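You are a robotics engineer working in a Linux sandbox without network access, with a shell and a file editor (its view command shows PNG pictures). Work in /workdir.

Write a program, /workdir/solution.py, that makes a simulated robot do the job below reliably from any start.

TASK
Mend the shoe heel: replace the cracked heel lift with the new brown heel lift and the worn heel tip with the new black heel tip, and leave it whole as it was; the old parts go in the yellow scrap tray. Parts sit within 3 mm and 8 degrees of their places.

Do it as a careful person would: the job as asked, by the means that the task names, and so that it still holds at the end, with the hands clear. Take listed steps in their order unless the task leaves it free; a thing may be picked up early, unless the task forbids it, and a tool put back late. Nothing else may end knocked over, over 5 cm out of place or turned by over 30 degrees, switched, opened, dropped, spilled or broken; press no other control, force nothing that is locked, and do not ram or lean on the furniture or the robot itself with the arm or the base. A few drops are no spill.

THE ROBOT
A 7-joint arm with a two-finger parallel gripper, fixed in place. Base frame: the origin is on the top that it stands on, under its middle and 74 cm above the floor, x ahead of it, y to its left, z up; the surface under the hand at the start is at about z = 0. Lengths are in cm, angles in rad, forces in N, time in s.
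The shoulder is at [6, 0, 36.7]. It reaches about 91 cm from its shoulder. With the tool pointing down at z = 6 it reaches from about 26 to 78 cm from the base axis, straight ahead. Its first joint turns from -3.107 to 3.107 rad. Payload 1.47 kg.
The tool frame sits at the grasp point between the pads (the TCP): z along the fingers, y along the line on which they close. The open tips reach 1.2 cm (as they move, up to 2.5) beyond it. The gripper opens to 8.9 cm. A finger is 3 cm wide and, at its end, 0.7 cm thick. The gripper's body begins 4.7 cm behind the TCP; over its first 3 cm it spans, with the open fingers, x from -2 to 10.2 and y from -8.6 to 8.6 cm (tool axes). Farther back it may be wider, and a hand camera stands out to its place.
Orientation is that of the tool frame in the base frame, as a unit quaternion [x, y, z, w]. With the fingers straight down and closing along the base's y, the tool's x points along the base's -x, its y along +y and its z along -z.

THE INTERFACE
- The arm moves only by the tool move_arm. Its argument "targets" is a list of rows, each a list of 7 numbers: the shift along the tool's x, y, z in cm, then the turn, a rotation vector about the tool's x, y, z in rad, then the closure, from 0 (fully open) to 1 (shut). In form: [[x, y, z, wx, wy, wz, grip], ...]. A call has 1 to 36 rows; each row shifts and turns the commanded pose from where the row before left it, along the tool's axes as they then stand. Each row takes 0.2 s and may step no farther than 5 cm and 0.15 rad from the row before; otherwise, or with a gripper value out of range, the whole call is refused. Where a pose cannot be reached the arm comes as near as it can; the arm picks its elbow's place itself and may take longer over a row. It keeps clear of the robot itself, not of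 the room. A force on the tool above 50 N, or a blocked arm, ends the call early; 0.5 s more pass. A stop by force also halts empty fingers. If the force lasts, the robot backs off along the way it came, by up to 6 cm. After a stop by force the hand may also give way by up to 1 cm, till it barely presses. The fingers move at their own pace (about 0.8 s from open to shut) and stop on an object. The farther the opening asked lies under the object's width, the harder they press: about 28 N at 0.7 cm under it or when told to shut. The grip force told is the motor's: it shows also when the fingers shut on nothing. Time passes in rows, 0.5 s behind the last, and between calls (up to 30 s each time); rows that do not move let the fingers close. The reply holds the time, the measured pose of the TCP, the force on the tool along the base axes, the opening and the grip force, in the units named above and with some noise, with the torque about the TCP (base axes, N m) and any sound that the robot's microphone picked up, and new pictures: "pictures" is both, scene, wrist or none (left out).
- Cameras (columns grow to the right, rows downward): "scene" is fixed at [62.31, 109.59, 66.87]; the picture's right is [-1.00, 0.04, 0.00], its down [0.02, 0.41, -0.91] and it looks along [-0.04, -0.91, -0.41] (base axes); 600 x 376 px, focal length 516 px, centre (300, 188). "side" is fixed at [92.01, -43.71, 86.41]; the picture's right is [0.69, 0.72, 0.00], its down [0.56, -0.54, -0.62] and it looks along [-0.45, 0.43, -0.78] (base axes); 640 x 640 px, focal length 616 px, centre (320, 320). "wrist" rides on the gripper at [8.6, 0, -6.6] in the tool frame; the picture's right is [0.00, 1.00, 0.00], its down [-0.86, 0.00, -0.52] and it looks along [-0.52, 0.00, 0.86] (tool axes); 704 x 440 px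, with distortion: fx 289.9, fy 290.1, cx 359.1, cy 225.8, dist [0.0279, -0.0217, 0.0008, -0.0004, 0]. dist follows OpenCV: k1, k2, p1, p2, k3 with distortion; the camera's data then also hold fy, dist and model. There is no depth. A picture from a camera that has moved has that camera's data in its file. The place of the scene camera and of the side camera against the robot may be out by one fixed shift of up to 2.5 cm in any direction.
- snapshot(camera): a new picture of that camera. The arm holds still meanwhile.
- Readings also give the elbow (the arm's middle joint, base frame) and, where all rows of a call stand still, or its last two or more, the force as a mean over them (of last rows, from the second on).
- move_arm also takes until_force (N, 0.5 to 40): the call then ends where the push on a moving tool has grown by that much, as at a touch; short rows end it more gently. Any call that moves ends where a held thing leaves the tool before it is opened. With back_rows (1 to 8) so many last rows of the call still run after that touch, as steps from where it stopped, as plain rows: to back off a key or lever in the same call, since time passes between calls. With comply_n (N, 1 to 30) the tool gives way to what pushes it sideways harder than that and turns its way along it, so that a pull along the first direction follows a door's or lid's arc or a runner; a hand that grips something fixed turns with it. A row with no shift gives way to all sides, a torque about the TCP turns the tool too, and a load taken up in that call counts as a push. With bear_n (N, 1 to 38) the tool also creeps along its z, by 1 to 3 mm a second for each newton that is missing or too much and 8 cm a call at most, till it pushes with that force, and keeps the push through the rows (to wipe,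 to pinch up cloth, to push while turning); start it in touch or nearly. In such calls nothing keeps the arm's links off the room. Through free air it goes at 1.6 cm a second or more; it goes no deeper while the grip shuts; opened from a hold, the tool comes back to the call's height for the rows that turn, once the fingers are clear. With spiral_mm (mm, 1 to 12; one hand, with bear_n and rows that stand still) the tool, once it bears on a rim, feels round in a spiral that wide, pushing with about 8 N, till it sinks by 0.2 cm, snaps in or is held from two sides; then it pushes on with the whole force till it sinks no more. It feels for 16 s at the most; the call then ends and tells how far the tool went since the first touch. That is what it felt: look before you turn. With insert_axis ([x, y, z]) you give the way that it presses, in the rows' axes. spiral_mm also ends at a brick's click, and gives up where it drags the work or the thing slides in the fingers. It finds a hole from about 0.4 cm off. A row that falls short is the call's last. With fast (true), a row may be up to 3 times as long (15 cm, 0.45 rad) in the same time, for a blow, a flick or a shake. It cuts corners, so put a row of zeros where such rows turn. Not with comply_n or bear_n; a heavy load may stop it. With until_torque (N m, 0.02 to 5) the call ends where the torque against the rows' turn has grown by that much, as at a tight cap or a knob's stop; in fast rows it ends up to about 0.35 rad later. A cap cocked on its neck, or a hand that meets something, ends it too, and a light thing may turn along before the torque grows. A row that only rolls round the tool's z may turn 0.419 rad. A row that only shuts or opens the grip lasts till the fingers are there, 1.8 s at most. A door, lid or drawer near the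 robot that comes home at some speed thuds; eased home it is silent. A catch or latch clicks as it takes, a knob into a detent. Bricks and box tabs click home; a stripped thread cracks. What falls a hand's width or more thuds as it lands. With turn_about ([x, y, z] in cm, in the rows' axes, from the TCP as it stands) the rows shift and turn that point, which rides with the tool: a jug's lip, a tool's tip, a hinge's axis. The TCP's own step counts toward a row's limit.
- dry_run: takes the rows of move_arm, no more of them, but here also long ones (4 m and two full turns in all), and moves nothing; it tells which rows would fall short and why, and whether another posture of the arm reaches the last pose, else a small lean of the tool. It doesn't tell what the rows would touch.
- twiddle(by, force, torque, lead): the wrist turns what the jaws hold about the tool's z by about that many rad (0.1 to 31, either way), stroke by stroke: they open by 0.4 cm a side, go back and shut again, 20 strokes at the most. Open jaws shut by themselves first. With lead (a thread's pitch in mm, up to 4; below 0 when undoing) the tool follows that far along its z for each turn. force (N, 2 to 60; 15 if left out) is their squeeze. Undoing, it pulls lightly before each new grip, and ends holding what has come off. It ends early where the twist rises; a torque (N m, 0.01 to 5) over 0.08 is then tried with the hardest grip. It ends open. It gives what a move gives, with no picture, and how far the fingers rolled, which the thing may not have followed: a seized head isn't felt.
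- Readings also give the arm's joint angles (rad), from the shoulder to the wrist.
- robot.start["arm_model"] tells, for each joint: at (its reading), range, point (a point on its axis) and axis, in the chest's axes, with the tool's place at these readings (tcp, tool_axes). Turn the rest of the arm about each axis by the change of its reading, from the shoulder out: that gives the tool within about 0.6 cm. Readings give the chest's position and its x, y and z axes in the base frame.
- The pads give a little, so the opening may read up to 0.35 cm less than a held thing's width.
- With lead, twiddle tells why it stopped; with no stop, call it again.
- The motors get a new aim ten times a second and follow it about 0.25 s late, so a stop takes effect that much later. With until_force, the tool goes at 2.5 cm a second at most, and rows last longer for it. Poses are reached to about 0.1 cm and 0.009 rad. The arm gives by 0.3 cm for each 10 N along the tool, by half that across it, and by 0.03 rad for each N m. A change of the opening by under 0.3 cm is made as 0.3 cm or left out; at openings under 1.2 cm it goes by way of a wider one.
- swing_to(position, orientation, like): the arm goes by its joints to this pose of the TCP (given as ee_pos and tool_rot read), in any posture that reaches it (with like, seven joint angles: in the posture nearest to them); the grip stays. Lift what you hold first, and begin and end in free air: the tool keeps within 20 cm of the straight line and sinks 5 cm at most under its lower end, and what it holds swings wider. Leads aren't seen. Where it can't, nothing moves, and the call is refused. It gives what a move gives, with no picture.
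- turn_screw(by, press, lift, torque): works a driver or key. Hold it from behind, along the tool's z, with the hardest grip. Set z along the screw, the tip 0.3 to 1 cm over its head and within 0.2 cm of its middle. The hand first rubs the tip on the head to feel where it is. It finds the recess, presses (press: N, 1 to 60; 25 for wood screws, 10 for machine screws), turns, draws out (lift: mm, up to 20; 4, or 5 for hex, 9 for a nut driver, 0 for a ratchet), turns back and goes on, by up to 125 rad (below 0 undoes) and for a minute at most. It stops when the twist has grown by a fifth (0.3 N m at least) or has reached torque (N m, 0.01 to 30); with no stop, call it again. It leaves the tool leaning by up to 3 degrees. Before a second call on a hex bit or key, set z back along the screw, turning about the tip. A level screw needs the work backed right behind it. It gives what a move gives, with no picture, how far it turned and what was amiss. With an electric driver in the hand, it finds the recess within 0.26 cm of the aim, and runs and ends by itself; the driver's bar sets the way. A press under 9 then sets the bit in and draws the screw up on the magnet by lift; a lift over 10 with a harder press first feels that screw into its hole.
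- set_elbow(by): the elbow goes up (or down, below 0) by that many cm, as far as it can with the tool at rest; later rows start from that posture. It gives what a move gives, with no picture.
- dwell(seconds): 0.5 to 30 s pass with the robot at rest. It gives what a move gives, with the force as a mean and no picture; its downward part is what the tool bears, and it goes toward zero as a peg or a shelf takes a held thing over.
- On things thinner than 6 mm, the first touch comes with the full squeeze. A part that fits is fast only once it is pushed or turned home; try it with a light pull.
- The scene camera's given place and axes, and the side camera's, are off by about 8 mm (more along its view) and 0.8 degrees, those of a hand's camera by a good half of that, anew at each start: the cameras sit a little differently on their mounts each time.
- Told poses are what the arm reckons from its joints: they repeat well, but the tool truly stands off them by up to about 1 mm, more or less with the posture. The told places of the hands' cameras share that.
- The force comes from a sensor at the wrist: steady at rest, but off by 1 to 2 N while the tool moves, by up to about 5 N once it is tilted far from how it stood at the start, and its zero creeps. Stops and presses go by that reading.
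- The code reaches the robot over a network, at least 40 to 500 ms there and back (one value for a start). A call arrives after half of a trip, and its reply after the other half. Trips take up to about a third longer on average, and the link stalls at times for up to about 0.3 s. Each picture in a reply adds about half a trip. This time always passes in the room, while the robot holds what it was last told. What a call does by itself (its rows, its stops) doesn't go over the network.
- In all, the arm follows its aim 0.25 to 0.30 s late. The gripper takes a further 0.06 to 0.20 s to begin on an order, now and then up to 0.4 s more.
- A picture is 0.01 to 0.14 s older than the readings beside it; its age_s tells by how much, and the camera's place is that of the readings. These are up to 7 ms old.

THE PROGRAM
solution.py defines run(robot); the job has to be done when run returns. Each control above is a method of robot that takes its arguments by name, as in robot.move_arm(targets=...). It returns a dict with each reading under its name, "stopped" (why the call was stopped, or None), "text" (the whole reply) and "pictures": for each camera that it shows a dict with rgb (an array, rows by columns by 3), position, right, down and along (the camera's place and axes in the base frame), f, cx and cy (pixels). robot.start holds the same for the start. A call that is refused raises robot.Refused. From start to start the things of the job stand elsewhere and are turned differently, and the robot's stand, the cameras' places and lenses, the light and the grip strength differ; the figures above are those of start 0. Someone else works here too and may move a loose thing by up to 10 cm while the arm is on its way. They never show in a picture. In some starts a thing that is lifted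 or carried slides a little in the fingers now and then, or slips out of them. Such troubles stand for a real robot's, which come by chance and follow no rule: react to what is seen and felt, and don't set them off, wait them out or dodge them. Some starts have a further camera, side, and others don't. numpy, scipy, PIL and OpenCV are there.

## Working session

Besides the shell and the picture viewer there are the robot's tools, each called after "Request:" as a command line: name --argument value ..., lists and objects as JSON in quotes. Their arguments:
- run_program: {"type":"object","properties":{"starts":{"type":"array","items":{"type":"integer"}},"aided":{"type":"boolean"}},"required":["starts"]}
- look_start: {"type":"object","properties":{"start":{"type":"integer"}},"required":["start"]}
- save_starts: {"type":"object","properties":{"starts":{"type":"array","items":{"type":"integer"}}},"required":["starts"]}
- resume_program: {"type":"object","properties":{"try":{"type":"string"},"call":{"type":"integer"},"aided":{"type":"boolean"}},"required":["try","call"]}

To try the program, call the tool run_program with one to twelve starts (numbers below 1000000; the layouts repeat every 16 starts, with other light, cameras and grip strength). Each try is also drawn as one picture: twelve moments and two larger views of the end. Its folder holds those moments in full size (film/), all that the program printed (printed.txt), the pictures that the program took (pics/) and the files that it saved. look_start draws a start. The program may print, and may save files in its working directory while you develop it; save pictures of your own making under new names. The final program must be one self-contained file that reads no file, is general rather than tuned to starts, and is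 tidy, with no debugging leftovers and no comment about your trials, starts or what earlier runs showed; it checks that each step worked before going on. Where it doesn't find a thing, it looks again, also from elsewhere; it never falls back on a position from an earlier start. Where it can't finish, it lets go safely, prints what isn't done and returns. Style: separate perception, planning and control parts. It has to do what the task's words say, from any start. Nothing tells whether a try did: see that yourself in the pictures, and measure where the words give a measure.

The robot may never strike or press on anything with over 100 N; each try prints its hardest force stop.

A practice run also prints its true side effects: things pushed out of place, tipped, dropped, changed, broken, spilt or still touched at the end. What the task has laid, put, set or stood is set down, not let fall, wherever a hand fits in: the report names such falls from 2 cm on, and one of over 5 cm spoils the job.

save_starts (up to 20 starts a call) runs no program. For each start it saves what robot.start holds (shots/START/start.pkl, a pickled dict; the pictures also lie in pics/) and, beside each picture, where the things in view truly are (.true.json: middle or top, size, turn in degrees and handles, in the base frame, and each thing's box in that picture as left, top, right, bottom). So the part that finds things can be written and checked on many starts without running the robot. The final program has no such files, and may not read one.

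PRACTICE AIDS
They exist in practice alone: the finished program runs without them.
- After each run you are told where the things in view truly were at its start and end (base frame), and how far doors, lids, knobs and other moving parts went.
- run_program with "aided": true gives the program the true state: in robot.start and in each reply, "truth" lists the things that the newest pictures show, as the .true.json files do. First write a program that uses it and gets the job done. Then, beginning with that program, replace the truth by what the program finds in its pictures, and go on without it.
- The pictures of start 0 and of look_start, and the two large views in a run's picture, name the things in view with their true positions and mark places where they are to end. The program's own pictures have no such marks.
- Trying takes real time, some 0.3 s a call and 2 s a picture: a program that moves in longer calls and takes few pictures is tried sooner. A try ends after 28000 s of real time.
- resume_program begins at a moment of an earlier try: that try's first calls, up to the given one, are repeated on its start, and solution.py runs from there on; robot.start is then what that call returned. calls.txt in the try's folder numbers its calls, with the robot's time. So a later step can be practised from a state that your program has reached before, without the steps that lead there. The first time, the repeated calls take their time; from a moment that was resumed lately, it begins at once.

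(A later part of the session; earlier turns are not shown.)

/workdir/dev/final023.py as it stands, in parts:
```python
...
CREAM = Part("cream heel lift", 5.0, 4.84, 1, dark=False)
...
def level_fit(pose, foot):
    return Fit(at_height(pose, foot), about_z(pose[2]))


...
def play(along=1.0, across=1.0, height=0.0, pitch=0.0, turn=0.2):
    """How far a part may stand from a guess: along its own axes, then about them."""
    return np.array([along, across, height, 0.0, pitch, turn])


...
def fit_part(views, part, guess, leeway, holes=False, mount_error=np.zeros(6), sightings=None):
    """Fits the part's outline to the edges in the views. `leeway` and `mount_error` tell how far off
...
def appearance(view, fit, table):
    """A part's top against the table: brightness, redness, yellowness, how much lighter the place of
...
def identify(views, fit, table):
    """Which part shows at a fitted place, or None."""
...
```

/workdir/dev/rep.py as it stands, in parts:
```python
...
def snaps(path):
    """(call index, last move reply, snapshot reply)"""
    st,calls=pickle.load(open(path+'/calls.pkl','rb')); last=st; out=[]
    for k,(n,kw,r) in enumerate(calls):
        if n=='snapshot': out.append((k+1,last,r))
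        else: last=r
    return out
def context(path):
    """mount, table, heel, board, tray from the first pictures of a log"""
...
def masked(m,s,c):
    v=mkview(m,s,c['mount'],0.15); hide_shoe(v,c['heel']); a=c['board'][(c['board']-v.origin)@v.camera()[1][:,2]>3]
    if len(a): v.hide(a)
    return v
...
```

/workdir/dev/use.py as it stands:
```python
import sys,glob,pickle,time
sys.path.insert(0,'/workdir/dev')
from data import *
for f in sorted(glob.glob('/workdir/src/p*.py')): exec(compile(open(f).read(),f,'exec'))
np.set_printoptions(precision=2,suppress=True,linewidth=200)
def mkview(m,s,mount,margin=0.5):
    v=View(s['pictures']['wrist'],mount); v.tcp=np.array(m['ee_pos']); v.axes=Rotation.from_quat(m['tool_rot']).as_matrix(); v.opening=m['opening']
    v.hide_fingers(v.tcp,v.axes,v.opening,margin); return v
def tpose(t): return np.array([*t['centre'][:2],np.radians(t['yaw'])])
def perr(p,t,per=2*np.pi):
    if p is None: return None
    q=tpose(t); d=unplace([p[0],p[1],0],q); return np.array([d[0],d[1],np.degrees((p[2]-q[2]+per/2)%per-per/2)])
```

Request:
run_program --starts '[417,418,419,423,424,425,426,427]' --aided true

```text
start 417: the program ran to its end; ended at 636 s after 275 calls; force stops 0; side effects: none; picture: runs/028_start417/film.png
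truly, at the start (base frame, cm): beige heel lift middle [64.3, -12.0, 10.1], turned 135.0 degrees; brown heel lift middle [54.4, -4.0, 0.5], turned -142.0 degrees; cream heel lift middle [64.3, -12.0, 11.9], turned 135.0 degrees; black heel tip middle [44.0, -3.2, 0.5], turned 158.0 degrees; cracked heel lift middle [64.3, -12.0, 11.0], turned 135.0 degrees; worn heel tip middle [64.3, -12.0, 12.8], turned 135.0 degrees; heel scrap top [51.5, -24.6, 0.4], turned 108.0 degrees
truly, at the end (base frame, cm): beige heel lift middle [64.2, -12.0, 10.1], turned 135.0 degrees; brown heel lift middle [64.3, -12.0, 11.0], turned 135.0 degrees; cream heel lift middle [64.3, -12.0, 11.9], turned 135.0 degrees; black heel tip middle [64.3, -12.0, 12.8], turned 135.0 degrees; cracked heel lift middle [48.5, -25.5, 0.9], turned 34.0 degrees; worn heel tip middle [55.2, -23.1, 0.9], turned 49.0 degrees; heel scrap top [51.5, -24.6, 0.4], turned 108.0 degrees; yellow scrap tray middle [51.5, -24.6, 1.3], turned 108.0 degrees; leaflet middle [29.8, -36.9, 13.3], turned 138.0 degrees
DROP t232 tray -> ([49.8, -37.4, 0.5], 0)
The brown heel lift slipped out of the fingers.
DROP t466 table -> ([32.5, 4.4, 0.5], 0)
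The black heel tip slipped out of the fingers.
The heel is mended.
calls 269 time 635.5

start 418: the program ran to its end; ended at 1542 s after 586 calls; force stops 0; side effects: none; picture: runs/028_start418/film.png
truly, at the start (base frame, cm): beige heel lift middle [67.8, -1.3, 10.1], turned 135.0 degrees; brown heel lift middle [64.7, -15.0, 0.5], turned -101.0 degrees; cream heel lift middle [67.8, -1.3, 11.9], turned 135.0 degrees; black heel tip middle [56.0, 20.8, 0.5], turned -16.0 degrees; cracked heel lift middle [67.8, -1.3, 11.0], turned 135.0 degrees; worn heel tip middle [67.8, -1.4, 12.8], turned 135.0 degrees; heel scrap top [58.7, 1.7, 0.4], turned 134.0 degrees
truly, at the end (base frame, cm): beige heel lift middle [67.8, -1.4, 10.1], turned 135.0 degrees; brown heel lift middle [67.9, -1.4, 11.0], turned 135.0 degrees; cream heel lift middle [67.7, -1.3, 11.9], turned 135.0 degrees; black heel tip middle [67.8, -1.4, 12.8], turned 135.0 degrees; cracked heel lift middle [56.6, -0.7, 0.9], turned 29.0 degrees; worn heel tip middle [61.9, 4.0, 0.9], turned -76.0 degrees; heel scrap top [58.8, 1.7, 0.4], turned 134.0 degrees; yellow scrap tray middle [58.8, 1.7, 1.3], turned 134.0 degrees; leaflet middle [53.4, -33.4, 13.3], turned 137.0 degrees
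DROP t246 tray -> ([61.9, -1.9, 2.1], 148)
The brown heel lift slipped out of the fingers.
DROP t981 table -> ([39.1, -13.4, 0.5], 0)
The black heel tip slipped out of the fingers.
The heel is mended.
calls 580 time 1542.3

start 419: the program ran to its end; ended at 683 s after 283 calls; force stops 0; side effects: none; picture: runs/028_start419/film.png
truly, at the start (base frame, cm): beige heel lift middle [64.3, -4.9, 10.1], turned 135.0 degrees; brown heel lift middle [58.3, -11.6, 0.5], turned 93.0 degrees; cream heel lift middle [64.3, -4.9, 11.9], turned 135.0 degrees; black heel tip middle [57.7, 12.2, 0.5], turned 74.0 degrees; cracked heel lift middle [64.3, -4.9, 11.0], turned 135.0 degrees; worn heel tip middle [64.3, -4.9, 12.8], turned 135.0 degrees; heel scrap top [48.7, -0.2, 0.4], turned 126.0 degrees
truly, at the end (base frame, cm): beige heel lift middle [64.3, -4.9, 10.1], turned 135.0 degrees; brown heel lift middle [64.3, -4.8, 11.0], turned 135.0 degrees; cream heel lift middle [64.3, -4.8, 11.9], turned 135.0 degrees; black heel tip middle [64.3, -4.9, 12.8], turned 135.0 degrees; cracked heel lift middle [46.7, -2.0, 0.9], turned 21.0 degrees; worn heel tip middle [52.0, 2.1, 0.9], turned -9.0 degrees; heel scrap top [48.7, -0.2, 0.4], turned 126.0 degrees; yellow scrap tray middle [48.7, -0.2, 1.3], turned 126.0 degrees; leaflet middle [46.5, -38.5, 13.3], turned 144.0 degrees
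DROP t247 tray -> ([47.9, 1.4, 1.8], 0)
The brown heel lift slipped out of the fingers.
The brown heel lift slipped out of the fingers.
DROP t567 table -> ([40.8, 18.4, 0.5], 0)
The black heel tip slipped out of the fingers.
The heel is mended.
calls 277 time 682.7

start 423: the program ran to its end; ended at 982 s after 426 calls; force stops 0; side effects: none; picture: runs/028_start423/film.png
truly, at the start (base frame, cm): beige heel lift middle [46.6, -36.7, 10.1], turned 135.0 degrees; brown heel lift middle [56.8, -35.3, 0.5], turned -81.0 degrees; cream heel lift middle [46.6, -36.7, 11.9], turned 135.0 degrees; black heel tip middle [30.3, -20.4, 0.5], turned 107.0 degrees; cracked heel lift middle [46.6, -36.7, 11.0], turned 135.0 degrees; worn heel tip middle [46.6, -36.7, 12.8], turned 135.0 degrees; heel scrap top [35.1, -36.1, 0.4], turned 152.0 degrees; leaflet middle [24.8, -64.7, 13.3], turned 120.0 degrees; yellow scrap tray middle [35.1, -36.1, 1.3], turned 152.0 degrees
truly, at the end (base frame, cm): beige heel lift middle [46.6, -36.7, 10.1], turned 135.0 degrees; brown heel lift middle [46.6, -36.8, 11.0], turned 135.0 degrees; cream heel lift middle [46.6, -36.8, 11.9], turned 135.0 degrees; black heel tip middle [46.6, -36.7, 12.8], turned 135.0 degrees; cracked heel lift middle [33.8, -39.3, 0.9], turned 48.0 degrees; worn heel tip middle [37.0, -32.9, 0.9], turned 33.0 degrees; heel scrap top [35.1, -36.1, 0.4], turned 152.0 degrees; yellow scrap tray middle [35.1, -36.1, 1.3], turned 152.0 degrees; leaflet middle [24.8, -64.7, 13.3], turned 120.0 degrees
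DROP t356 tray -> ([32.5, -33.3, 1.3], 12)
The cream heel lift slipped out of the fingers.
DROP t719 table -> ([45.4, -55.5, 1.4], 180)
The black heel tip slipped out of the fingers.
The heel is mended.
calls 420 time 982.3

start 424: the program ran to its end; ended at 1692 s after 602 calls; force stops 0; side effects: heel old tip on the floor; picture: runs/028_start424/film.png
truly, at the start (base frame, cm): beige heel lift middle [42.0, -43.9, 10.1], turned 90.0 degrees; brown heel lift middle [48.7, -40.6, 0.5], turned -62.0 degrees; cream heel lift middle [42.0, -43.9, 11.9], turned 90.0 degrees; black heel tip middle [50.2, -29.1, 0.5], turned -48.0 degrees; cracked heel lift middle [42.0, -43.9, 11.0], turned 90.0 degrees; worn heel tip middle [42.0, -43.9, 12.8], turned 90.0 degrees; heel scrap top [29.1, -29.4, 0.4], turned 92.0 degrees; yellow scrap tray middle [29.1, -29.4, 1.3], turned 92.0 degrees
truly, at the end (base frame, cm): beige heel lift middle [42.1, -43.9, 10.1], turned 90.0 degrees; brown heel lift middle [42.0, -43.9, 11.0], turned 87.0 degrees; cream heel lift middle [42.0, -43.9, 11.9], turned 90.0 degrees; black heel tip middle [42.0, -43.9, 12.8], turned 90.0 degrees; cracked heel lift middle [29.1, -32.1, 0.9], turned -7.0 degrees; worn heel tip middle [-165.1, 24.6, -73.5], turned -70.0 degrees; heel scrap top [29.1, -29.6, 0.4], turned 93.0 degrees; leaflet middle [0.5, -39.2, 13.3], turned 74.0 degrees; yellow scrap tray middle [29.1, -29.6, 1.3], turned 93.0 degrees
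DROP t304 tray -> ([25.2, -25.3, 2.5], 166)
The cream heel lift slipped out of the fingers.
The cream heel lift slipped out of the fingers.
The worn heel tip slipped out of the fingers.
The worn heel tip slipped out of the fingers.
Stopped: the worn heel tip is not to be found. Not done: check the heel and the tray.
calls 599 time 1691.6

start 425: the program ran to its end; ended at 715 s after 291 calls; force stops 0; side effects: none; picture: runs/028_start425/film.png
truly, at the start (base frame, cm): beige heel lift middle [57.2, -12.0, 10.1], turned 135.0 degrees; brown heel lift middle [57.1, -1.1, 0.5], turned 165.0 degrees; cream heel lift middle [57.2, -12.0, 11.9], turned 135.0 degrees; black heel tip middle [45.3, 10.8, 0.5], turned -1.0 degrees; cracked heel lift middle [57.2, -12.0, 11.0], turned 135.0 degrees; worn heel tip middle [57.2, -12.0, 12.8], turned 135.0 degrees; heel scrap top [41.2, -8.6, 0.4], turned 147.0 degrees; yellow scrap tray middle [41.2, -8.6, 1.3], turned 147.0 degrees
truly, at the end (base frame, cm): beige heel lift middle [57.3, -11.9, 10.1], turned 135.0 degrees; brown heel lift middle [57.3, -12.0, 11.0], turned 135.0 degrees; cream heel lift middle [49.3, -24.6, 0.5], turned 150.0 degrees; black heel tip middle [45.3, 10.8, 0.5], turned -1.0 degrees; cracked heel lift middle [39.6, -11.6, 0.9], turned 42.0 degrees; worn heel tip middle [43.8, -5.5, 0.9], turned 12.0 degrees; heel scrap top [41.2, -8.6, 0.4], turned 147.0 degrees; leaflet middle [35.5, -38.3, 13.3], turned 141.0 degrees; yellow scrap tray middle [41.2, -8.6, 1.3], turned 147.0 degrees
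DROP t85 table -> ([52.5, -20.8, 0.5], 0)
The worn heel tip slipped out of the fingers.
The worn heel tip slipped out of the fingers.
Stopped: the cream heel lift is not to be found. Not done: put the cream heel lift back; fit the black heel tip and press it home; check the heel and the tray.
calls 288 time 714.2

start 426: the program ran to its end; ended at 976 s after 436 calls; force stops 0; side effects: none; picture: runs/028_start426/film.png
truly, at the start (base frame, cm): beige heel lift middle [53.7, -8.4, 10.1], turned 135.0 degrees; brown heel lift middle [53.4, 2.6, 0.5], turned 29.0 degrees; cream heel lift middle [53.7, -8.4, 11.9], turned 135.0 degrees; black heel tip middle [40.7, 13.0, 0.5], turned 1.0 degrees; cracked heel lift middle [53.7, -8.4, 11.0], turned 135.0 degrees; worn heel tip middle [53.7, -8.4, 12.8], turned 135.0 degrees; heel scrap top [37.1, -5.7, 0.4], turned 109.0 degrees; yellow scrap tray middle [37.1, -5.7, 1.3], turned 109.0 degrees; leaflet middle [29.8, -36.4, 13.3], turned 150.0 degrees
truly, at the end (base frame, cm): beige heel lift middle [53.7, -8.4, 10.1], turned 136.0 degrees; brown heel lift middle [53.7, -8.4, 11.0], turned 137.0 degrees; cream heel lift middle [53.7, -8.4, 11.9], turned 135.0 degrees; black heel tip middle [53.7, -8.4, 12.8], turned 135.0 degrees; cracked heel lift middle [40.7, -4.7, 0.9], turned 18.0 degrees; worn heel tip middle [34.2, -7.2, 0.9], turned 5.0 degrees; heel scrap top [37.3, -5.6, 0.4], turned 109.0 degrees; yellow scrap tray middle [37.3, -5.6, 1.3], turned 109.0 degrees; leaflet middle [29.8, -36.4, 13.3], turned 150.0 degrees
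DROP t217 tray -> ([40.4, -1.5, 1.6], 17)
The brown heel lift slipped out of the fingers.
The brown heel lift slipped out of the fingers.
DROP t628 table -> ([45.6, -31.5, 0.5], 0)
The black heel tip slipped out of the fingers.
The heel is mended.
calls 430 time 975.9

start 427: the program ran to its end; ended at 607 s after 253 calls; force stops 0; side effects: none; picture: runs/028_start427/film.png
truly, at the start (base frame, cm): beige heel lift middle [67.8, -1.3, 10.1], turned 135.0 degrees; brown heel lift middle [66.5, 11.7, 0.5], turned 52.0 degrees; cream heel lift middle [67.8, -1.3, 11.9], turned 135.0 degrees; black heel tip middle [44.5, 17.0, 0.5], turned 27.0 degrees; cracked heel lift middle [67.8, -1.3, 11.0], turned 135.0 degrees; worn heel tip middle [67.8, -1.4, 12.8], turned 135.0 degrees; heel scrap top [47.6, 3.1, 0.4], turned 135.0 degrees; yellow scrap tray middle [47.6, 3.1, 1.3], turned 135.0 degrees
truly, at the end (base frame, cm): beige heel lift middle [67.9, -1.3, 10.1], turned 135.0 degrees; brown heel lift middle [67.9, -1.4, 11.0], turned 135.0 degrees; cream heel lift middle [46.0, 6.7, 1.5], turned 163.0 degrees; black heel tip middle [44.5, 17.0, 0.5], turned 27.0 degrees; cracked heel lift middle [45.3, 0.1, 0.9], turned 26.0 degrees; worn heel tip middle [50.3, 5.8, 0.9], turned 30.0 degrees; heel scrap top [47.6, 3.1, 0.4], turned 135.0 degrees; yellow scrap tray middle [47.6, 3.1, 1.3], turned 135.0 degrees; leaflet middle [55.1, -32.4, 13.3], turned 141.0 degrees
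DROP t303 tray -> ([46.0, 6.7, 1.5], 16)
The cream heel lift slipped out of the fingers.
Stopped: the worn heel tip is hemmed in. Not done: put the cream heel lift back; fit the black heel tip and press it home; check the heel and the tray.
calls 250 time 607.0
```

```bash
cd /workdir/dev; cp final023.py ../solution.py; grep -n "find_tray\|find_shoe\|calibrate" ../runs/028_start425/notes.txt | head -4 | cut -c1-130; grep "find_parts" ../runs/028_start425/notes.txt | head -1 | cut -c1-260; python - <<'E'
from rep import *
path='/workdir/runs/028_start425'; c=context(path); print(c['table'])
n=0
for k,m,s in snaps(path)[9:]:
    t=next((t for t in s['truth'] if t['name']=='cream heel lift'),None)
    if not t or t['centre'][2]>1: continue
    v=masked(m,s,c); d=np.linalg.norm(np.array(t['centre'])-v.origin)
    if d>40: continue
    f=fit_part([v],CREAM,level_fit(tpose(t),0),play(),True); a=appearance(v,f,c['table'])
    if a is None: continue
    n+=1
    if n<9: print(k,round(d),round(f.support,2),a,[p.name for p in identify([v],f,c['table'])])
E
grep -B1 -A6 "pick_up  cream" ../runs/028_start425/notes.txt | cut -c1-200 | head -10
```

```text
2:[10 t23]  find_tray -> [41.23 -8.59  2.57]
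3:[10 t23]  find_shoe -> [ 58.03 -12.49   2.36]
5:[21 t46]   calibrate -> Fit([ 57.26 -12.01  12.3 ] 135.0 s0.93 v1.00)
10:[26 t58]   calibrate -> Fit([ 57.26 -12.01  12.31] 135.0 s0.93 v1.00)
[26 t58]  find_parts -> {brown:Fit([57.17 -1.15  0.  ] 164.4 s0.74 v0.98), black:Fit([45.21 10.79  0.  ] -1.3 s0.69 v0.75)}
[5.39 0.06 0.13]
166 36 0.97 [ 0.06 -0.05 -0.05 -0.01  0.56] []
174 36 0.99 [ 0.15 -0.06 -0.08 -0.    0.53] []
196 28 0.99 [ 0.15 -0.06 -0.07 -0.    0.62] []
200 14 0.96 [ 0.12 -0.06  0.01  0.01  1.18] []
208 29 0.94 [ 0.16 -0.06 -0.1  -0.    0.88] []
218 29 0.97 [ 0.15 -0.06 -0.1  -0.01  0.9 ] []
221 27 1.0 [ 0.12 -0.06  0.01 -0.03  0.58] []
223 35 1.0 [ 0.08 -0.04 -0.02 -0.01  0.46] []
[218 t547] transfer  cream seat
[218 t547]  pick_up  cream True
[218 t547]   locate  cream
[221 t553]    find_parts -> {}
[223 t558]    find_parts -> {cracked:Fit([ 39.54 -11.73   0.4 ] 42.0 s1.00 v1.00)}
[225 t564]    find_parts -> {}
[225 t564]    sees_propped  cream [ 49.3  -24.62   0.  ] 9.00
[231 t579]      find_near -> Fit([ 49.17 -24.32   0.9 ] 150.6 s0.78 v1.00) cream exp Fit([ 49.   -24.77   0.9 ] 150.0 s0.00 v0.00) truth [49.3, -24.6, 0.5] 150.0 0
```

```bash
cd /workdir/dev; grep -v "find_parts\|find_near\|locate\|sees_propped\|lower\|find_tray\|look_in_tray\|plan_parking\|set_down\|find_held\|touch_down" ../runs/028_start424/notes.txt | awk -F'[ t\\]]' '$3>300' | grep -v "^\[[0-9]* t[0-9]*\] *\(park\|plan_pinch\|shows_\|seat\|feel_\|touch\|strain\)" | cut -c1-135 | head -48
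```

```text
[138 t308]  pick_up  cream True
[147 t334]     find_propped -> Fit([ 25.25 -25.15   2.1 ] 35.5 s0.87 v1.00)
[147 t334]   pinch  cream Fit([ 25.25 -25.15   2.1 ] 35.5 s0.87 v1.00) Hand([ 25.28 -25.48   4.11] 185 0)
[155 t352]   pinch raised Dropped()
[155 t352]  pick_up raised Dropped()
[156 t354]  pick_up  cream True
[166 t380]     find_propped -> Fit([ 25.41 -26.21   1.01] 23.6 s0.95 v1.00)
[166 t380]   make_room  cream Fit([ 25.41 -26.21   1.01] 23.6 s0.95 v1.00)
[166 t380]    transfer  worn park
[166 t380]     pick_up  worn False
[169 t390]      pinch  worn Fit([ 33.1  -29.45   0.4 ] -26.0 s0.98 v1.00) Hand([ 32.47 -29.14   2.92] 154 0)
[180 t423]      pinch -> True
[180 t423]     pick_up -> True
[196 t468]     find_propped -> Fit([ 25.4  -26.2    1.03] 23.7 s0.96 v1.00)
[196 t468]   make_room  cream Fit([ 25.4  -26.2    1.03] 23.7 s0.96 v1.00)
[196 t468]    drag  cream Fit([ 25.4  -26.2    1.03] 23.7 s0.96 v1.00)
[196 t468]     plan_drag -> (Hand([ 25.42 -25.97   4.36] 0 0), [ 3.46 -2.    0.  ])
[212 t520]     find_propped -> Fit([ 28.9  -28.14   1.03] 23.6 s0.93 v1.00)
[212 t520]   pinch  cream Fit([ 28.9  -28.14   1.03] 23.6 s0.93 v1.00) Hand([ 28.61 -28.16   3.49] 94 0)
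[221 t547]   pinch -> True
[230 t571]    unwind -> None
[232 t573]   pinch  cream Fit([ 45.53 -15.53   0.  ] 21.2 s0.99 v1.00) Hand([ 44.88 -15.78   2.5 ] 201 0)
[242 t602]   pinch -> True
[242 t602]  pick_up -> True
[254 t627] fit_tip 
[254 t627]  transfer  black seat
[254 t627]   pick_up  black True
[258 t634]    pinch  black Fit([ 50.27 -29.07   0.  ] -47.5 s1.00 v1.00) Hand([ 49.79 -28.56   2.52] 133 0)
[268 t659]    pinch -> True
[268 t659]   pick_up -> True
[280 t685]  press_home 
[297 t713]  press_home -> True
[297 t713] inspect 
[305 t725]  discard  worn
[305 t725]   transfer  worn scrap
[305 t725]    pick_up  worn False
[308 t728]     pinch  worn Fit([ 27.51 -47.63   0.  ] -21.3 s1.00 v1.00) Hand([ 26.85 -47.37   2.52] 159 0)
[318 t751]     pinch -> True
[318 t751]    pick_up -> True
[318 t751]    scrap  worn
[342 t845]    scrap -> False
[342 t845]    pick_up  worn False
[345 t855]     pinch  worn Fit([ 27.16 -48.61   0.  ] -110.6 s1.00 v1.00) Hand([ 27.41 -47.95   2.52] 69 0)
[355 t884]     pinch -> True
[355 t884]    pick_up -> True
[355 t884]    scrap  worn
[380 t985]    scrap -> False
[380 t985]    pick_up  worn False
```

```bash
cd /workdir && ls && ls src dev && wc -l src/*.py && cat dev/build.sh
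```

```text
dev
pics
runs
shots
solution.py
src
start0
view
dev:
app.pkl
build.sh
calls.py
cam.py
crop.py
data.py
dbg.py
det.pkl
drops.py
edit27.py
edit28.py
elbow.py
ex1.py
ex10.py
ex11.py
ex12.py
ex2.py
ex3.py
ex4.py
ex5.py
ex6.py
ex7.py
ex8.py
ex9.py
final023.py
held.pkl
inject.py
keep016.py
keep020.py
keep022.py
lib0.py
looks.pkl
mont.py
mounts.pkl
moved.py
rec.py
rep.py
seats.py
slides.py
src016
src023
t1.py
t10.py
t11.py
t12.py
t13.py
t14.py
t15.py
t16.py
t17.py
t18.py
t19.py
t2.py
t20.py
t21.py
t22.py
t23.py
t24.py
t25.py
t3.py
t4.py
t5.py
t6.py
t7.py
t8.py
t9.py
trouble.py
use.py

src:
p1_base.py
p2_see.py
p3_fit.py
p4_room.py
p5_plan.py
p6_arm.py
p7_job.py
  151 src/p1_base.py
  180 src/p2_see.py
  310 src/p3_fit.py
   76 src/p4_room.py
  293 src/p5_plan.py
  186 src/p6_arm.py
  465 src/p7_job.py
 1661 total
#!/bin/bash
cd /workdir; cat src/p*.py > solution.py; [ "$1" = final ] || cat dev/dbg.py >> solution.py; [ "$1" = inject ] && cat dev/inject.py >> solution.py; python -c "import ast;ast.parse(open('solution.py').read())"
```

```bash
cd /workdir && cat src/p1*.py src/p2*.py
```

```text
"""Mend a shoe heel: renew its cracked lift and its worn tip, and scrap the old parts.

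The heel is a stack on two pins. The worn tip, the sound cream lift and the cracked lift come
off in turn; the brown lift, the cream lift and the black tip go on, and the tip is pressed home.

Sections: shapes, perception, planning, control, and the job that ties them together.
Lengths are in cm, angles in rad and forces in N. A pose on a level surface is [x, y, yaw].
"""
from contextlib import suppress
from dataclasses import dataclass, replace
from itertools import combinations, product

import cv2
import numpy as np
from scipy.optimize import least_squares
from scipy.spatial import cKDTree
from scipy.spatial.transform import Rotation

# ==================================================================================================
# Shapes
# ==================================================================================================

UP = np.array([0.0, 0.0, 1.0])
SHOULDER = np.array([6.0, 0.0, 36.7])
FULL_OPENING = 8.9

THICKNESS = 0.9                 # of every lift and tip
HOLE_PLACES = (-1.3, 1.1)       # along a lift, from its middle
HOLE_RADIUS = 0.27
HEEL_TOP = 13.2                 # of the whole heel, over the table
PIN_COVER = 0.4                 # the pins end this far under the top of the whole heel
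TRAY_HALF = np.array([6.5, 8.5])
TRAY_FLOOR = 0.4
TRAY_RIM = 2.5

# The upturned shoe, with x from the heel's middle towards its back: x, half width, top, underside.
SHOE = np.array([(-22.2, 0.1, 12.4, 11.0), (-21.0, 1.3, 12.5, 10.5), (-19.0, 2.7, 12.7, 9.8),
                 (-16.0, 3.8, 12.9, 9.0), (-13.0, 4.15, 12.9, 8.2), (-10.0, 3.9, 12.6, 7.5),
                 (-7.0, 3.2, 11.3, 6.0), (-4.0, 2.9, 10.2, 4.5), (0.0, 2.9, 9.6, 3.2),
                 (1.5, 2.5, 9.6, 3.2), (2.9, 0.3, 9.6, 3.2)])
STRAP_X = -10.2
PLATE = (-13.0, 1.0, 4.75, 0.6)  # the foot of the shoe's stand: x from, x to, half width, height


class Stuck(Exception):
    """The job cannot go on."""


def wrap(angle):
    return (angle + np.pi) % (2 * np.pi) - np.pi


def heading(yaw):
    return np.array([np.cos(yaw), np.sin(yaw), 0.0])


def bearing(point):
    """Direction of a point as seen from the shoulder."""
    return np.arctan2(point[1] - SHOULDER[1], point[0] - SHOULDER[0])


def about_z(yaw):
    c, s = np.cos(yaw), np.sin(yaw)
    return np.array([[c, -s, 0.0], [s, c, 0.0], [0.0, 0.0, 1.0]])


def tool_axes(yaw, lean=0.0):
    """Fingers down with the camera towards yaw; a positive lean swings the fingers that way."""
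    down = about_z(yaw) @ np.diag([1.0, -1.0, -1.0])
    return down @ Rotation.from_rotvec([0.0, lean, 0.0]).as_matrix()


def at_height(pose, z):
    return np.array([pose[0], pose[1], z])


def place(points, pose):
    """Points given in the axes of a level pose, in the base frame."""
    return np.asarray(points, float) @ about_z(pose[2]).T + at_height(pose, 0.0)


def unplace(points, pose):
    return (np.asarray(points, float) - at_height(pose, 0.0)) @ about_z(pose[2])


def level_grid(centre, half, step, z):
    """A square of level points; rows run along y and columns along x."""
    ticks = np.arange(-round(half / step), round(half / step) + 1) * step
    x, y = np.meshgrid(centre[0] + ticks, centre[1] + ticks)
    return np.stack([x, y, np.full_like(x, z)], axis=-1)


def finger_reach(opening):
    """How far the fingertips stand beyond the TCP."""
    return float(np.interp(opening, (0.0, 1.5, 2.7, 4.4, 4.9, 5.8, 7.1, 8.9),
                           (2.46, 2.53, 2.52, 2.39, 2.35, 2.18, 1.87, 1.26)))


def shoe_profile(x):
    """Half width, top and underside of the shoe at x."""
    return [np.interp(x, SHOE[:, 0], SHOE[:, k], left=0.0, right=0.0) for k in (1, 2, 3)]


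def on_plate(point, heel):
    x, y, _ = unplace(at_height(point, 0.0), heel)
    return PLATE[0] < x < PLATE[1] and abs(y) < PLATE[2]


def in_tray(point, tray):
    return bool(np.all(np.abs(unplace(at_height(point, 0.0), tray)[:2]) < TRAY_HALF - 1.2))


def floor_under(point, heel, tray):
    """Height of the surface that a loose part at this point lies on."""
    return TRAY_FLOOR if in_tray(point, tray) else PLATE[3] if on_plate(point, heel) else 0.0


def apart(a, b):
    """Level distance between two points."""
    return float(np.hypot(a[0] - b[0], a[1] - b[1]))


class Part:
    """A D-shaped lift or tip. Its x axis points to the round end; `level` is its place in the heel,
    counted down from the tip."""

    def __init__(self, name, length, width, level, dark=True):
        self.name, self.length, self.width, self.level, self.dark = name, length, width, level, dark
        self.has_holes = level > 0
        radius = width / 2
        hub = length / 2 - radius
        corner = 0.955 * radius
        turn = np.linspace(-np.pi / 2, np.pi / 2, 25)
        along = np.linspace(-length / 2 + 0.25, hub - 0.3, 8)
        side = np.interp(along, (-length / 2, hub), (corner, radius))
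        across = np.linspace(-corner + 0.25, corner - 0.25, 15)
        taper = np.arctan2(radius - corner, hub + length / 2)
        x = np.r_[hub + radius * np.cos(turn), along, along, np.full(15, -length / 2)]
        y = np.r_[radius * np.sin(turn), side, -side, across]
        self.outline = np.c_[x, y, np.zeros_like(x)]
        self.facing = np.r_[turn, np.full(8, np.pi / 2 + taper), np.full(8, -np.pi / 2 - taper),
                            np.full(15, np.pi)]


WORN = Part("worn heel tip", 4.8, 4.65, 0)
BLACK = Part("black heel tip", 4.8, 4.65, 0)
CREAM = Part("cream heel lift", 5.0, 4.84, 1, dark=False)
CRACKED = Part("cracked heel lift", 5.2, 5.0, 2, dark=False)
BROWN = Part("brown heel lift", 5.2, 5.0, 2)
OLD_PARTS = (WORN, CRACKED)


# ==================================================================================================
# Perception
# ==================================================================================================

class View:
    """A picture and its camera. `mount` corrects the camera's told place (shift, then turn, in its
    own axes); all views of the hand camera share one such array."""

    def __init__(self, picture, mount=None):
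        self.rgb = np.asarray(picture["rgb"])
        self.mount = np.zeros(6) if mount is None else mount
        self.told_origin = np.array(picture["position"], float)
        self.told_axes = np.column_stack([picture["right"], picture["down"], picture["along"]])
        self.focal = np.array([picture["f"], picture.get("fy", picture["f"])], float)
        self.centre = np.array([picture["cx"], picture["cy"]], float)
        self.distortion = np.array(picture.get("dist", np.zeros(5)), float)
        self.smooth = cv2.GaussianBlur(self.rgb.astype(np.float32), (0, 0), 0.8)
        self.log = np.log(self.smooth + 4.0)
        red, green, blue = np.moveaxis(self.log, -1, 0)
        self.colour = np.stack([(red + green + blue) / 3, red - green, green - blue], axis=-1)
        self.clear = np.zeros(self.rgb.shape[:2], np.uint8)
        self.clear[2:-2, 2:-2] = 1

    def camera(self, mount=None):
        mount = self.mount if mount is None else mount
        return (self.told_origin + self.told_axes @ mount[:3],
                self.told_axes @ Rotation.from_rotvec(mount[3:]).as_matrix())

    @property
    def origin(self):
        return self.camera()[0]

    def project(self, points, mount=None):
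        origin, axes = self.camera(mount)
        local = (points - origin) @ axes
        depth = np.maximum(local[..., 2], 0.01)
        x, y = local[..., 0] / depth, local[..., 1] / depth
        k1, k2, p1, p2, k3 = self.distortion
        r2 = np.minimum(x * x + y * y, 2.6)
        radial = 1 + r2 * (k1 + r2 * (k2 + r2 * k3))
        bent = np.stack([x * radial + 2 * p1 * x * y + p2 * (r2 + 2 * x * x),
                         y * radial + 2 * p2 * x * y + p1 * (r2 + 2 * y * y)], axis=-1)
        return np.clip(bent * self.focal + self.centre, -5000, 5000)

    def rays(self, pixels):
        matrix = np.array([[self.focal[0], 0, self.centre[0]], [0, self.focal[1], self.centre[1]],
                           [0, 0, 1]])
        flat = cv2.undistortPoints(np.array(pixels, float).reshape(-1, 1, 2), matrix, self.distortion)
        rays = np.c_[flat[:, 0], np.ones(len(flat))] @ self.camera()[1].T
        return rays / np.linalg.norm(rays, axis=1, keepdims=True)

    def read(self, image, pixels):
        """Values of an image of this view at the pixels, and whether each pixel is in clear sight."""
        shape = pixels.shape[:-1]
        where = pixels.astype(np.float32).reshape(shape[0], -1, 2)
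        values = cv2.remap(image, where, None, cv2.INTER_LINEAR, borderMode=cv2.BORDER_REPLICATE)
        seen = cv2.remap(self.clear, where, None, cv2.INTER_NEAREST)
        return values.reshape(shape + image.shape[2:]), seen.reshape(shape) > 0

    def colour_at(self, points):
        """Log brightness, redness and yellowness at points of the room, and which are in sight."""
        return self.read(self.colour, self.project(points))

    def hide(self, points):
        """Marks what lies behind the convex hull of the points as out of sight."""
        hull = cv2.convexHull(np.round(self.project(points)).astype(np.int32))
        cv2.fillConvexPoly(self.clear, hull, 0)

    def hide_fingers(self, tcp, axes, opening, margin):
        reach, inner = finger_reach(opening), opening / 2
        finger = [(1.5, inner, reach), (1.5, inner + 0.75, reach), (1.5, inner + 1.35, reach - 1.0),
                  (1.5, inner + 1.7, -2.3), (1.5, inner, -2.3)]
        link = [(1.5, inner, -1.2), (1.5, inner + 2.0, -1.8), (1.3, 8.7, -5.4), (1.5, 1.5, -5.0)]
        for corners in (np.array(finger), np.array(link)):
            grown = corners + margin * np.sign(corners - corners.mean(axis=0) * (0, 1, 1))
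            for side in (1, -1):
                self.hide(np.r_[grown * (1, side, 1), grown * (-1, side, 1)] @ axes.T + tcp)


def best_match(evidence, grid, template, yaws):
    """The pose at which a template, given as weights over its own x and y, best fits a map, and the
    share of its full score that it gets there."""
    step = grid[0, 1, 0] - grid[0, 0, 0]
    patch = level_grid((0.0, 0.0), 25.0, step, 0.0)
    best = (-np.inf, None)
    for yaw in yaws:
        local = patch @ about_z(yaw)
        kernel = template(local[..., 0], local[..., 1]).astype(np.float32)
        score = cv2.filter2D(evidence, -1, kernel / np.abs(kernel).sum(), borderType=cv2.BORDER_CONSTANT)
        row, column = np.unravel_index(score.argmax(), score.shape)
        if score[row, column] > best[0]:
            best = (float(score[row, column]), np.array([*grid[row, column, :2], yaw]))
    return best[1], best[0]


def colour_map(views, grid, likeness):
    """Mean over the views of a colour's likeness (-1 to 1) on a grid; 0 where no view sees it."""
    total, count = np.zeros(grid.shape[:2]), np.zeros(grid.shape[:2])
    for view in views:
        colour, seen = view.colour_at(grid)
        total += np.where(seen, likeness(colour), 0.0)
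        count += seen
    return (total / np.maximum(count, 1)).astype(np.float32)


def ramp(value, low, high):
    return np.clip((value - low) / (high - low), 0.0, 1.0)


def tray_hints(view):
    """Places on the table where a picture shows something like the yellow tray, best first."""
    colour = view.colour - np.median(view.colour, axis=(0, 1))
    yellow = (colour[..., 2] > 0.55) & (colour[..., 1] < 0.45 * colour[..., 2]) & (colour[..., 0] > -0.9)
    _, _, stats, middles = cv2.connectedComponentsWithStats(yellow.astype(np.uint8))
    hints = []
    for pixels, middle in zip(stats[1:, cv2.CC_STAT_AREA], middles[1:]):
        ray = view.rays([middle])[0]
        if ray[2] > -0.1:
            continue
        distance = (TRAY_RIM / 2 - view.origin[2]) / ray[2]
        point = view.origin + distance * ray
        area = pixels * (distance / view.focal[0]) ** 2 / -ray[2]
        if 40 < area < 700 and 20 < np.hypot(*point[:2]) < 85:
            hints.append((abs(np.log(area / 260)), point))
    return [point for _, point in sorted(hints, key=lambda hint: hint[0])]


def table_colour(views, centre):
    """The most common colour of the level surface round a point."""
    grid = level_grid(centre, 20.0, 0.5, 0.0)
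    colours = np.concatenate([colour[seen] for colour, seen in (v.colour_at(grid) for v in views)])
    counts, red, yellow = np.histogram2d(colours[:, 1], colours[:, 2], bins=60, range=[(-0.6, 0.6)] * 2)
    row, column = np.unravel_index(counts.argmax(), counts.shape)
    near = np.hypot(colours[:, 1] - red[row] - 0.01, colours[:, 2] - yellow[column] - 0.01) < 0.04
    return np.median(colours[near], axis=0)


def find_tray(views, table, centre, radius):
    """Pose of the tray, with x along its short side, or None."""
    def likeness(colour):
        tint = colour - table
        return 2 * ramp(tint[..., 2] - 0.8 * np.abs(tint[..., 1]), 0.12, 0.24) - 1

    def template(x, y):
        outside = np.maximum(np.abs(x) - TRAY_HALF[0], np.abs(y) - TRAY_HALF[1]) - 0.3
        return np.where(outside < 0, 1.0, -1.0) * (np.abs(outside) < 2.5)

    grid = level_grid(centre, radius + 12.0, 0.5, TRAY_RIM / 2)
    pose, _ = best_match(colour_map(views, grid, likeness), grid, template, np.radians(np.arange(0, 180, 6)))
    grid = level_grid(pose, 15.0, 0.25, TRAY_RIM / 2)
    yaws = pose[2] + np.radians(np.arange(-6, 7, 1.5))
    pose, score = best_match(colour_map(views, grid, likeness), grid, template, yaws)
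    return pose if score > 0.45 else None


def find_shoe(views, table, centre, radius):
    """Rough pose of the heel, from the tan sole that lies level in front of it, or None."""
    def likeness(colour):
        tint = colour - table
        off = np.hypot((tint[..., 1] - 0.21) / 0.13, (tint[..., 2] - 0.28) / 0.17)
        return 2 * ramp(off, 1.3, 0.8) * ramp(tint[..., 0], -0.85, -0.55) - 1

    def template(x, y):
        outside = np.abs(y) - shoe_profile(x)[0]
        outside = np.maximum(outside, np.maximum(SHOE[0, 0] - x, x - SHOE[-1, 0]))
        weight = np.where(outside < 0, 1.0, -0.7 * (outside < 2.0) * (x < -6.0))
        weight[(outside < 0) & (np.abs(x - STRAP_X) < 0.4)] = -1.0
        weight[(outside < 0) & (x > -3.5)] = 0.0
        weight[np.hypot(x, y) < 2.2] = -1.0
        return weight

    height = HEEL_TOP - 0.7
    grid = level_grid(centre, radius + 22.0, 0.6, height)
    pose, _ = best_match(colour_map(views, grid, likeness), grid, template, np.radians(np.arange(0, 360, 5)))
    grid = level_grid(pose, 27.0, 0.3, height)
    yaws = pose[2] + np.radians(np.arange(-5, 6, 1.25))
    pose, score = best_match(colour_map(views, grid, likeness), grid, template, yaws)
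    return pose if score > 0.4 else None
```

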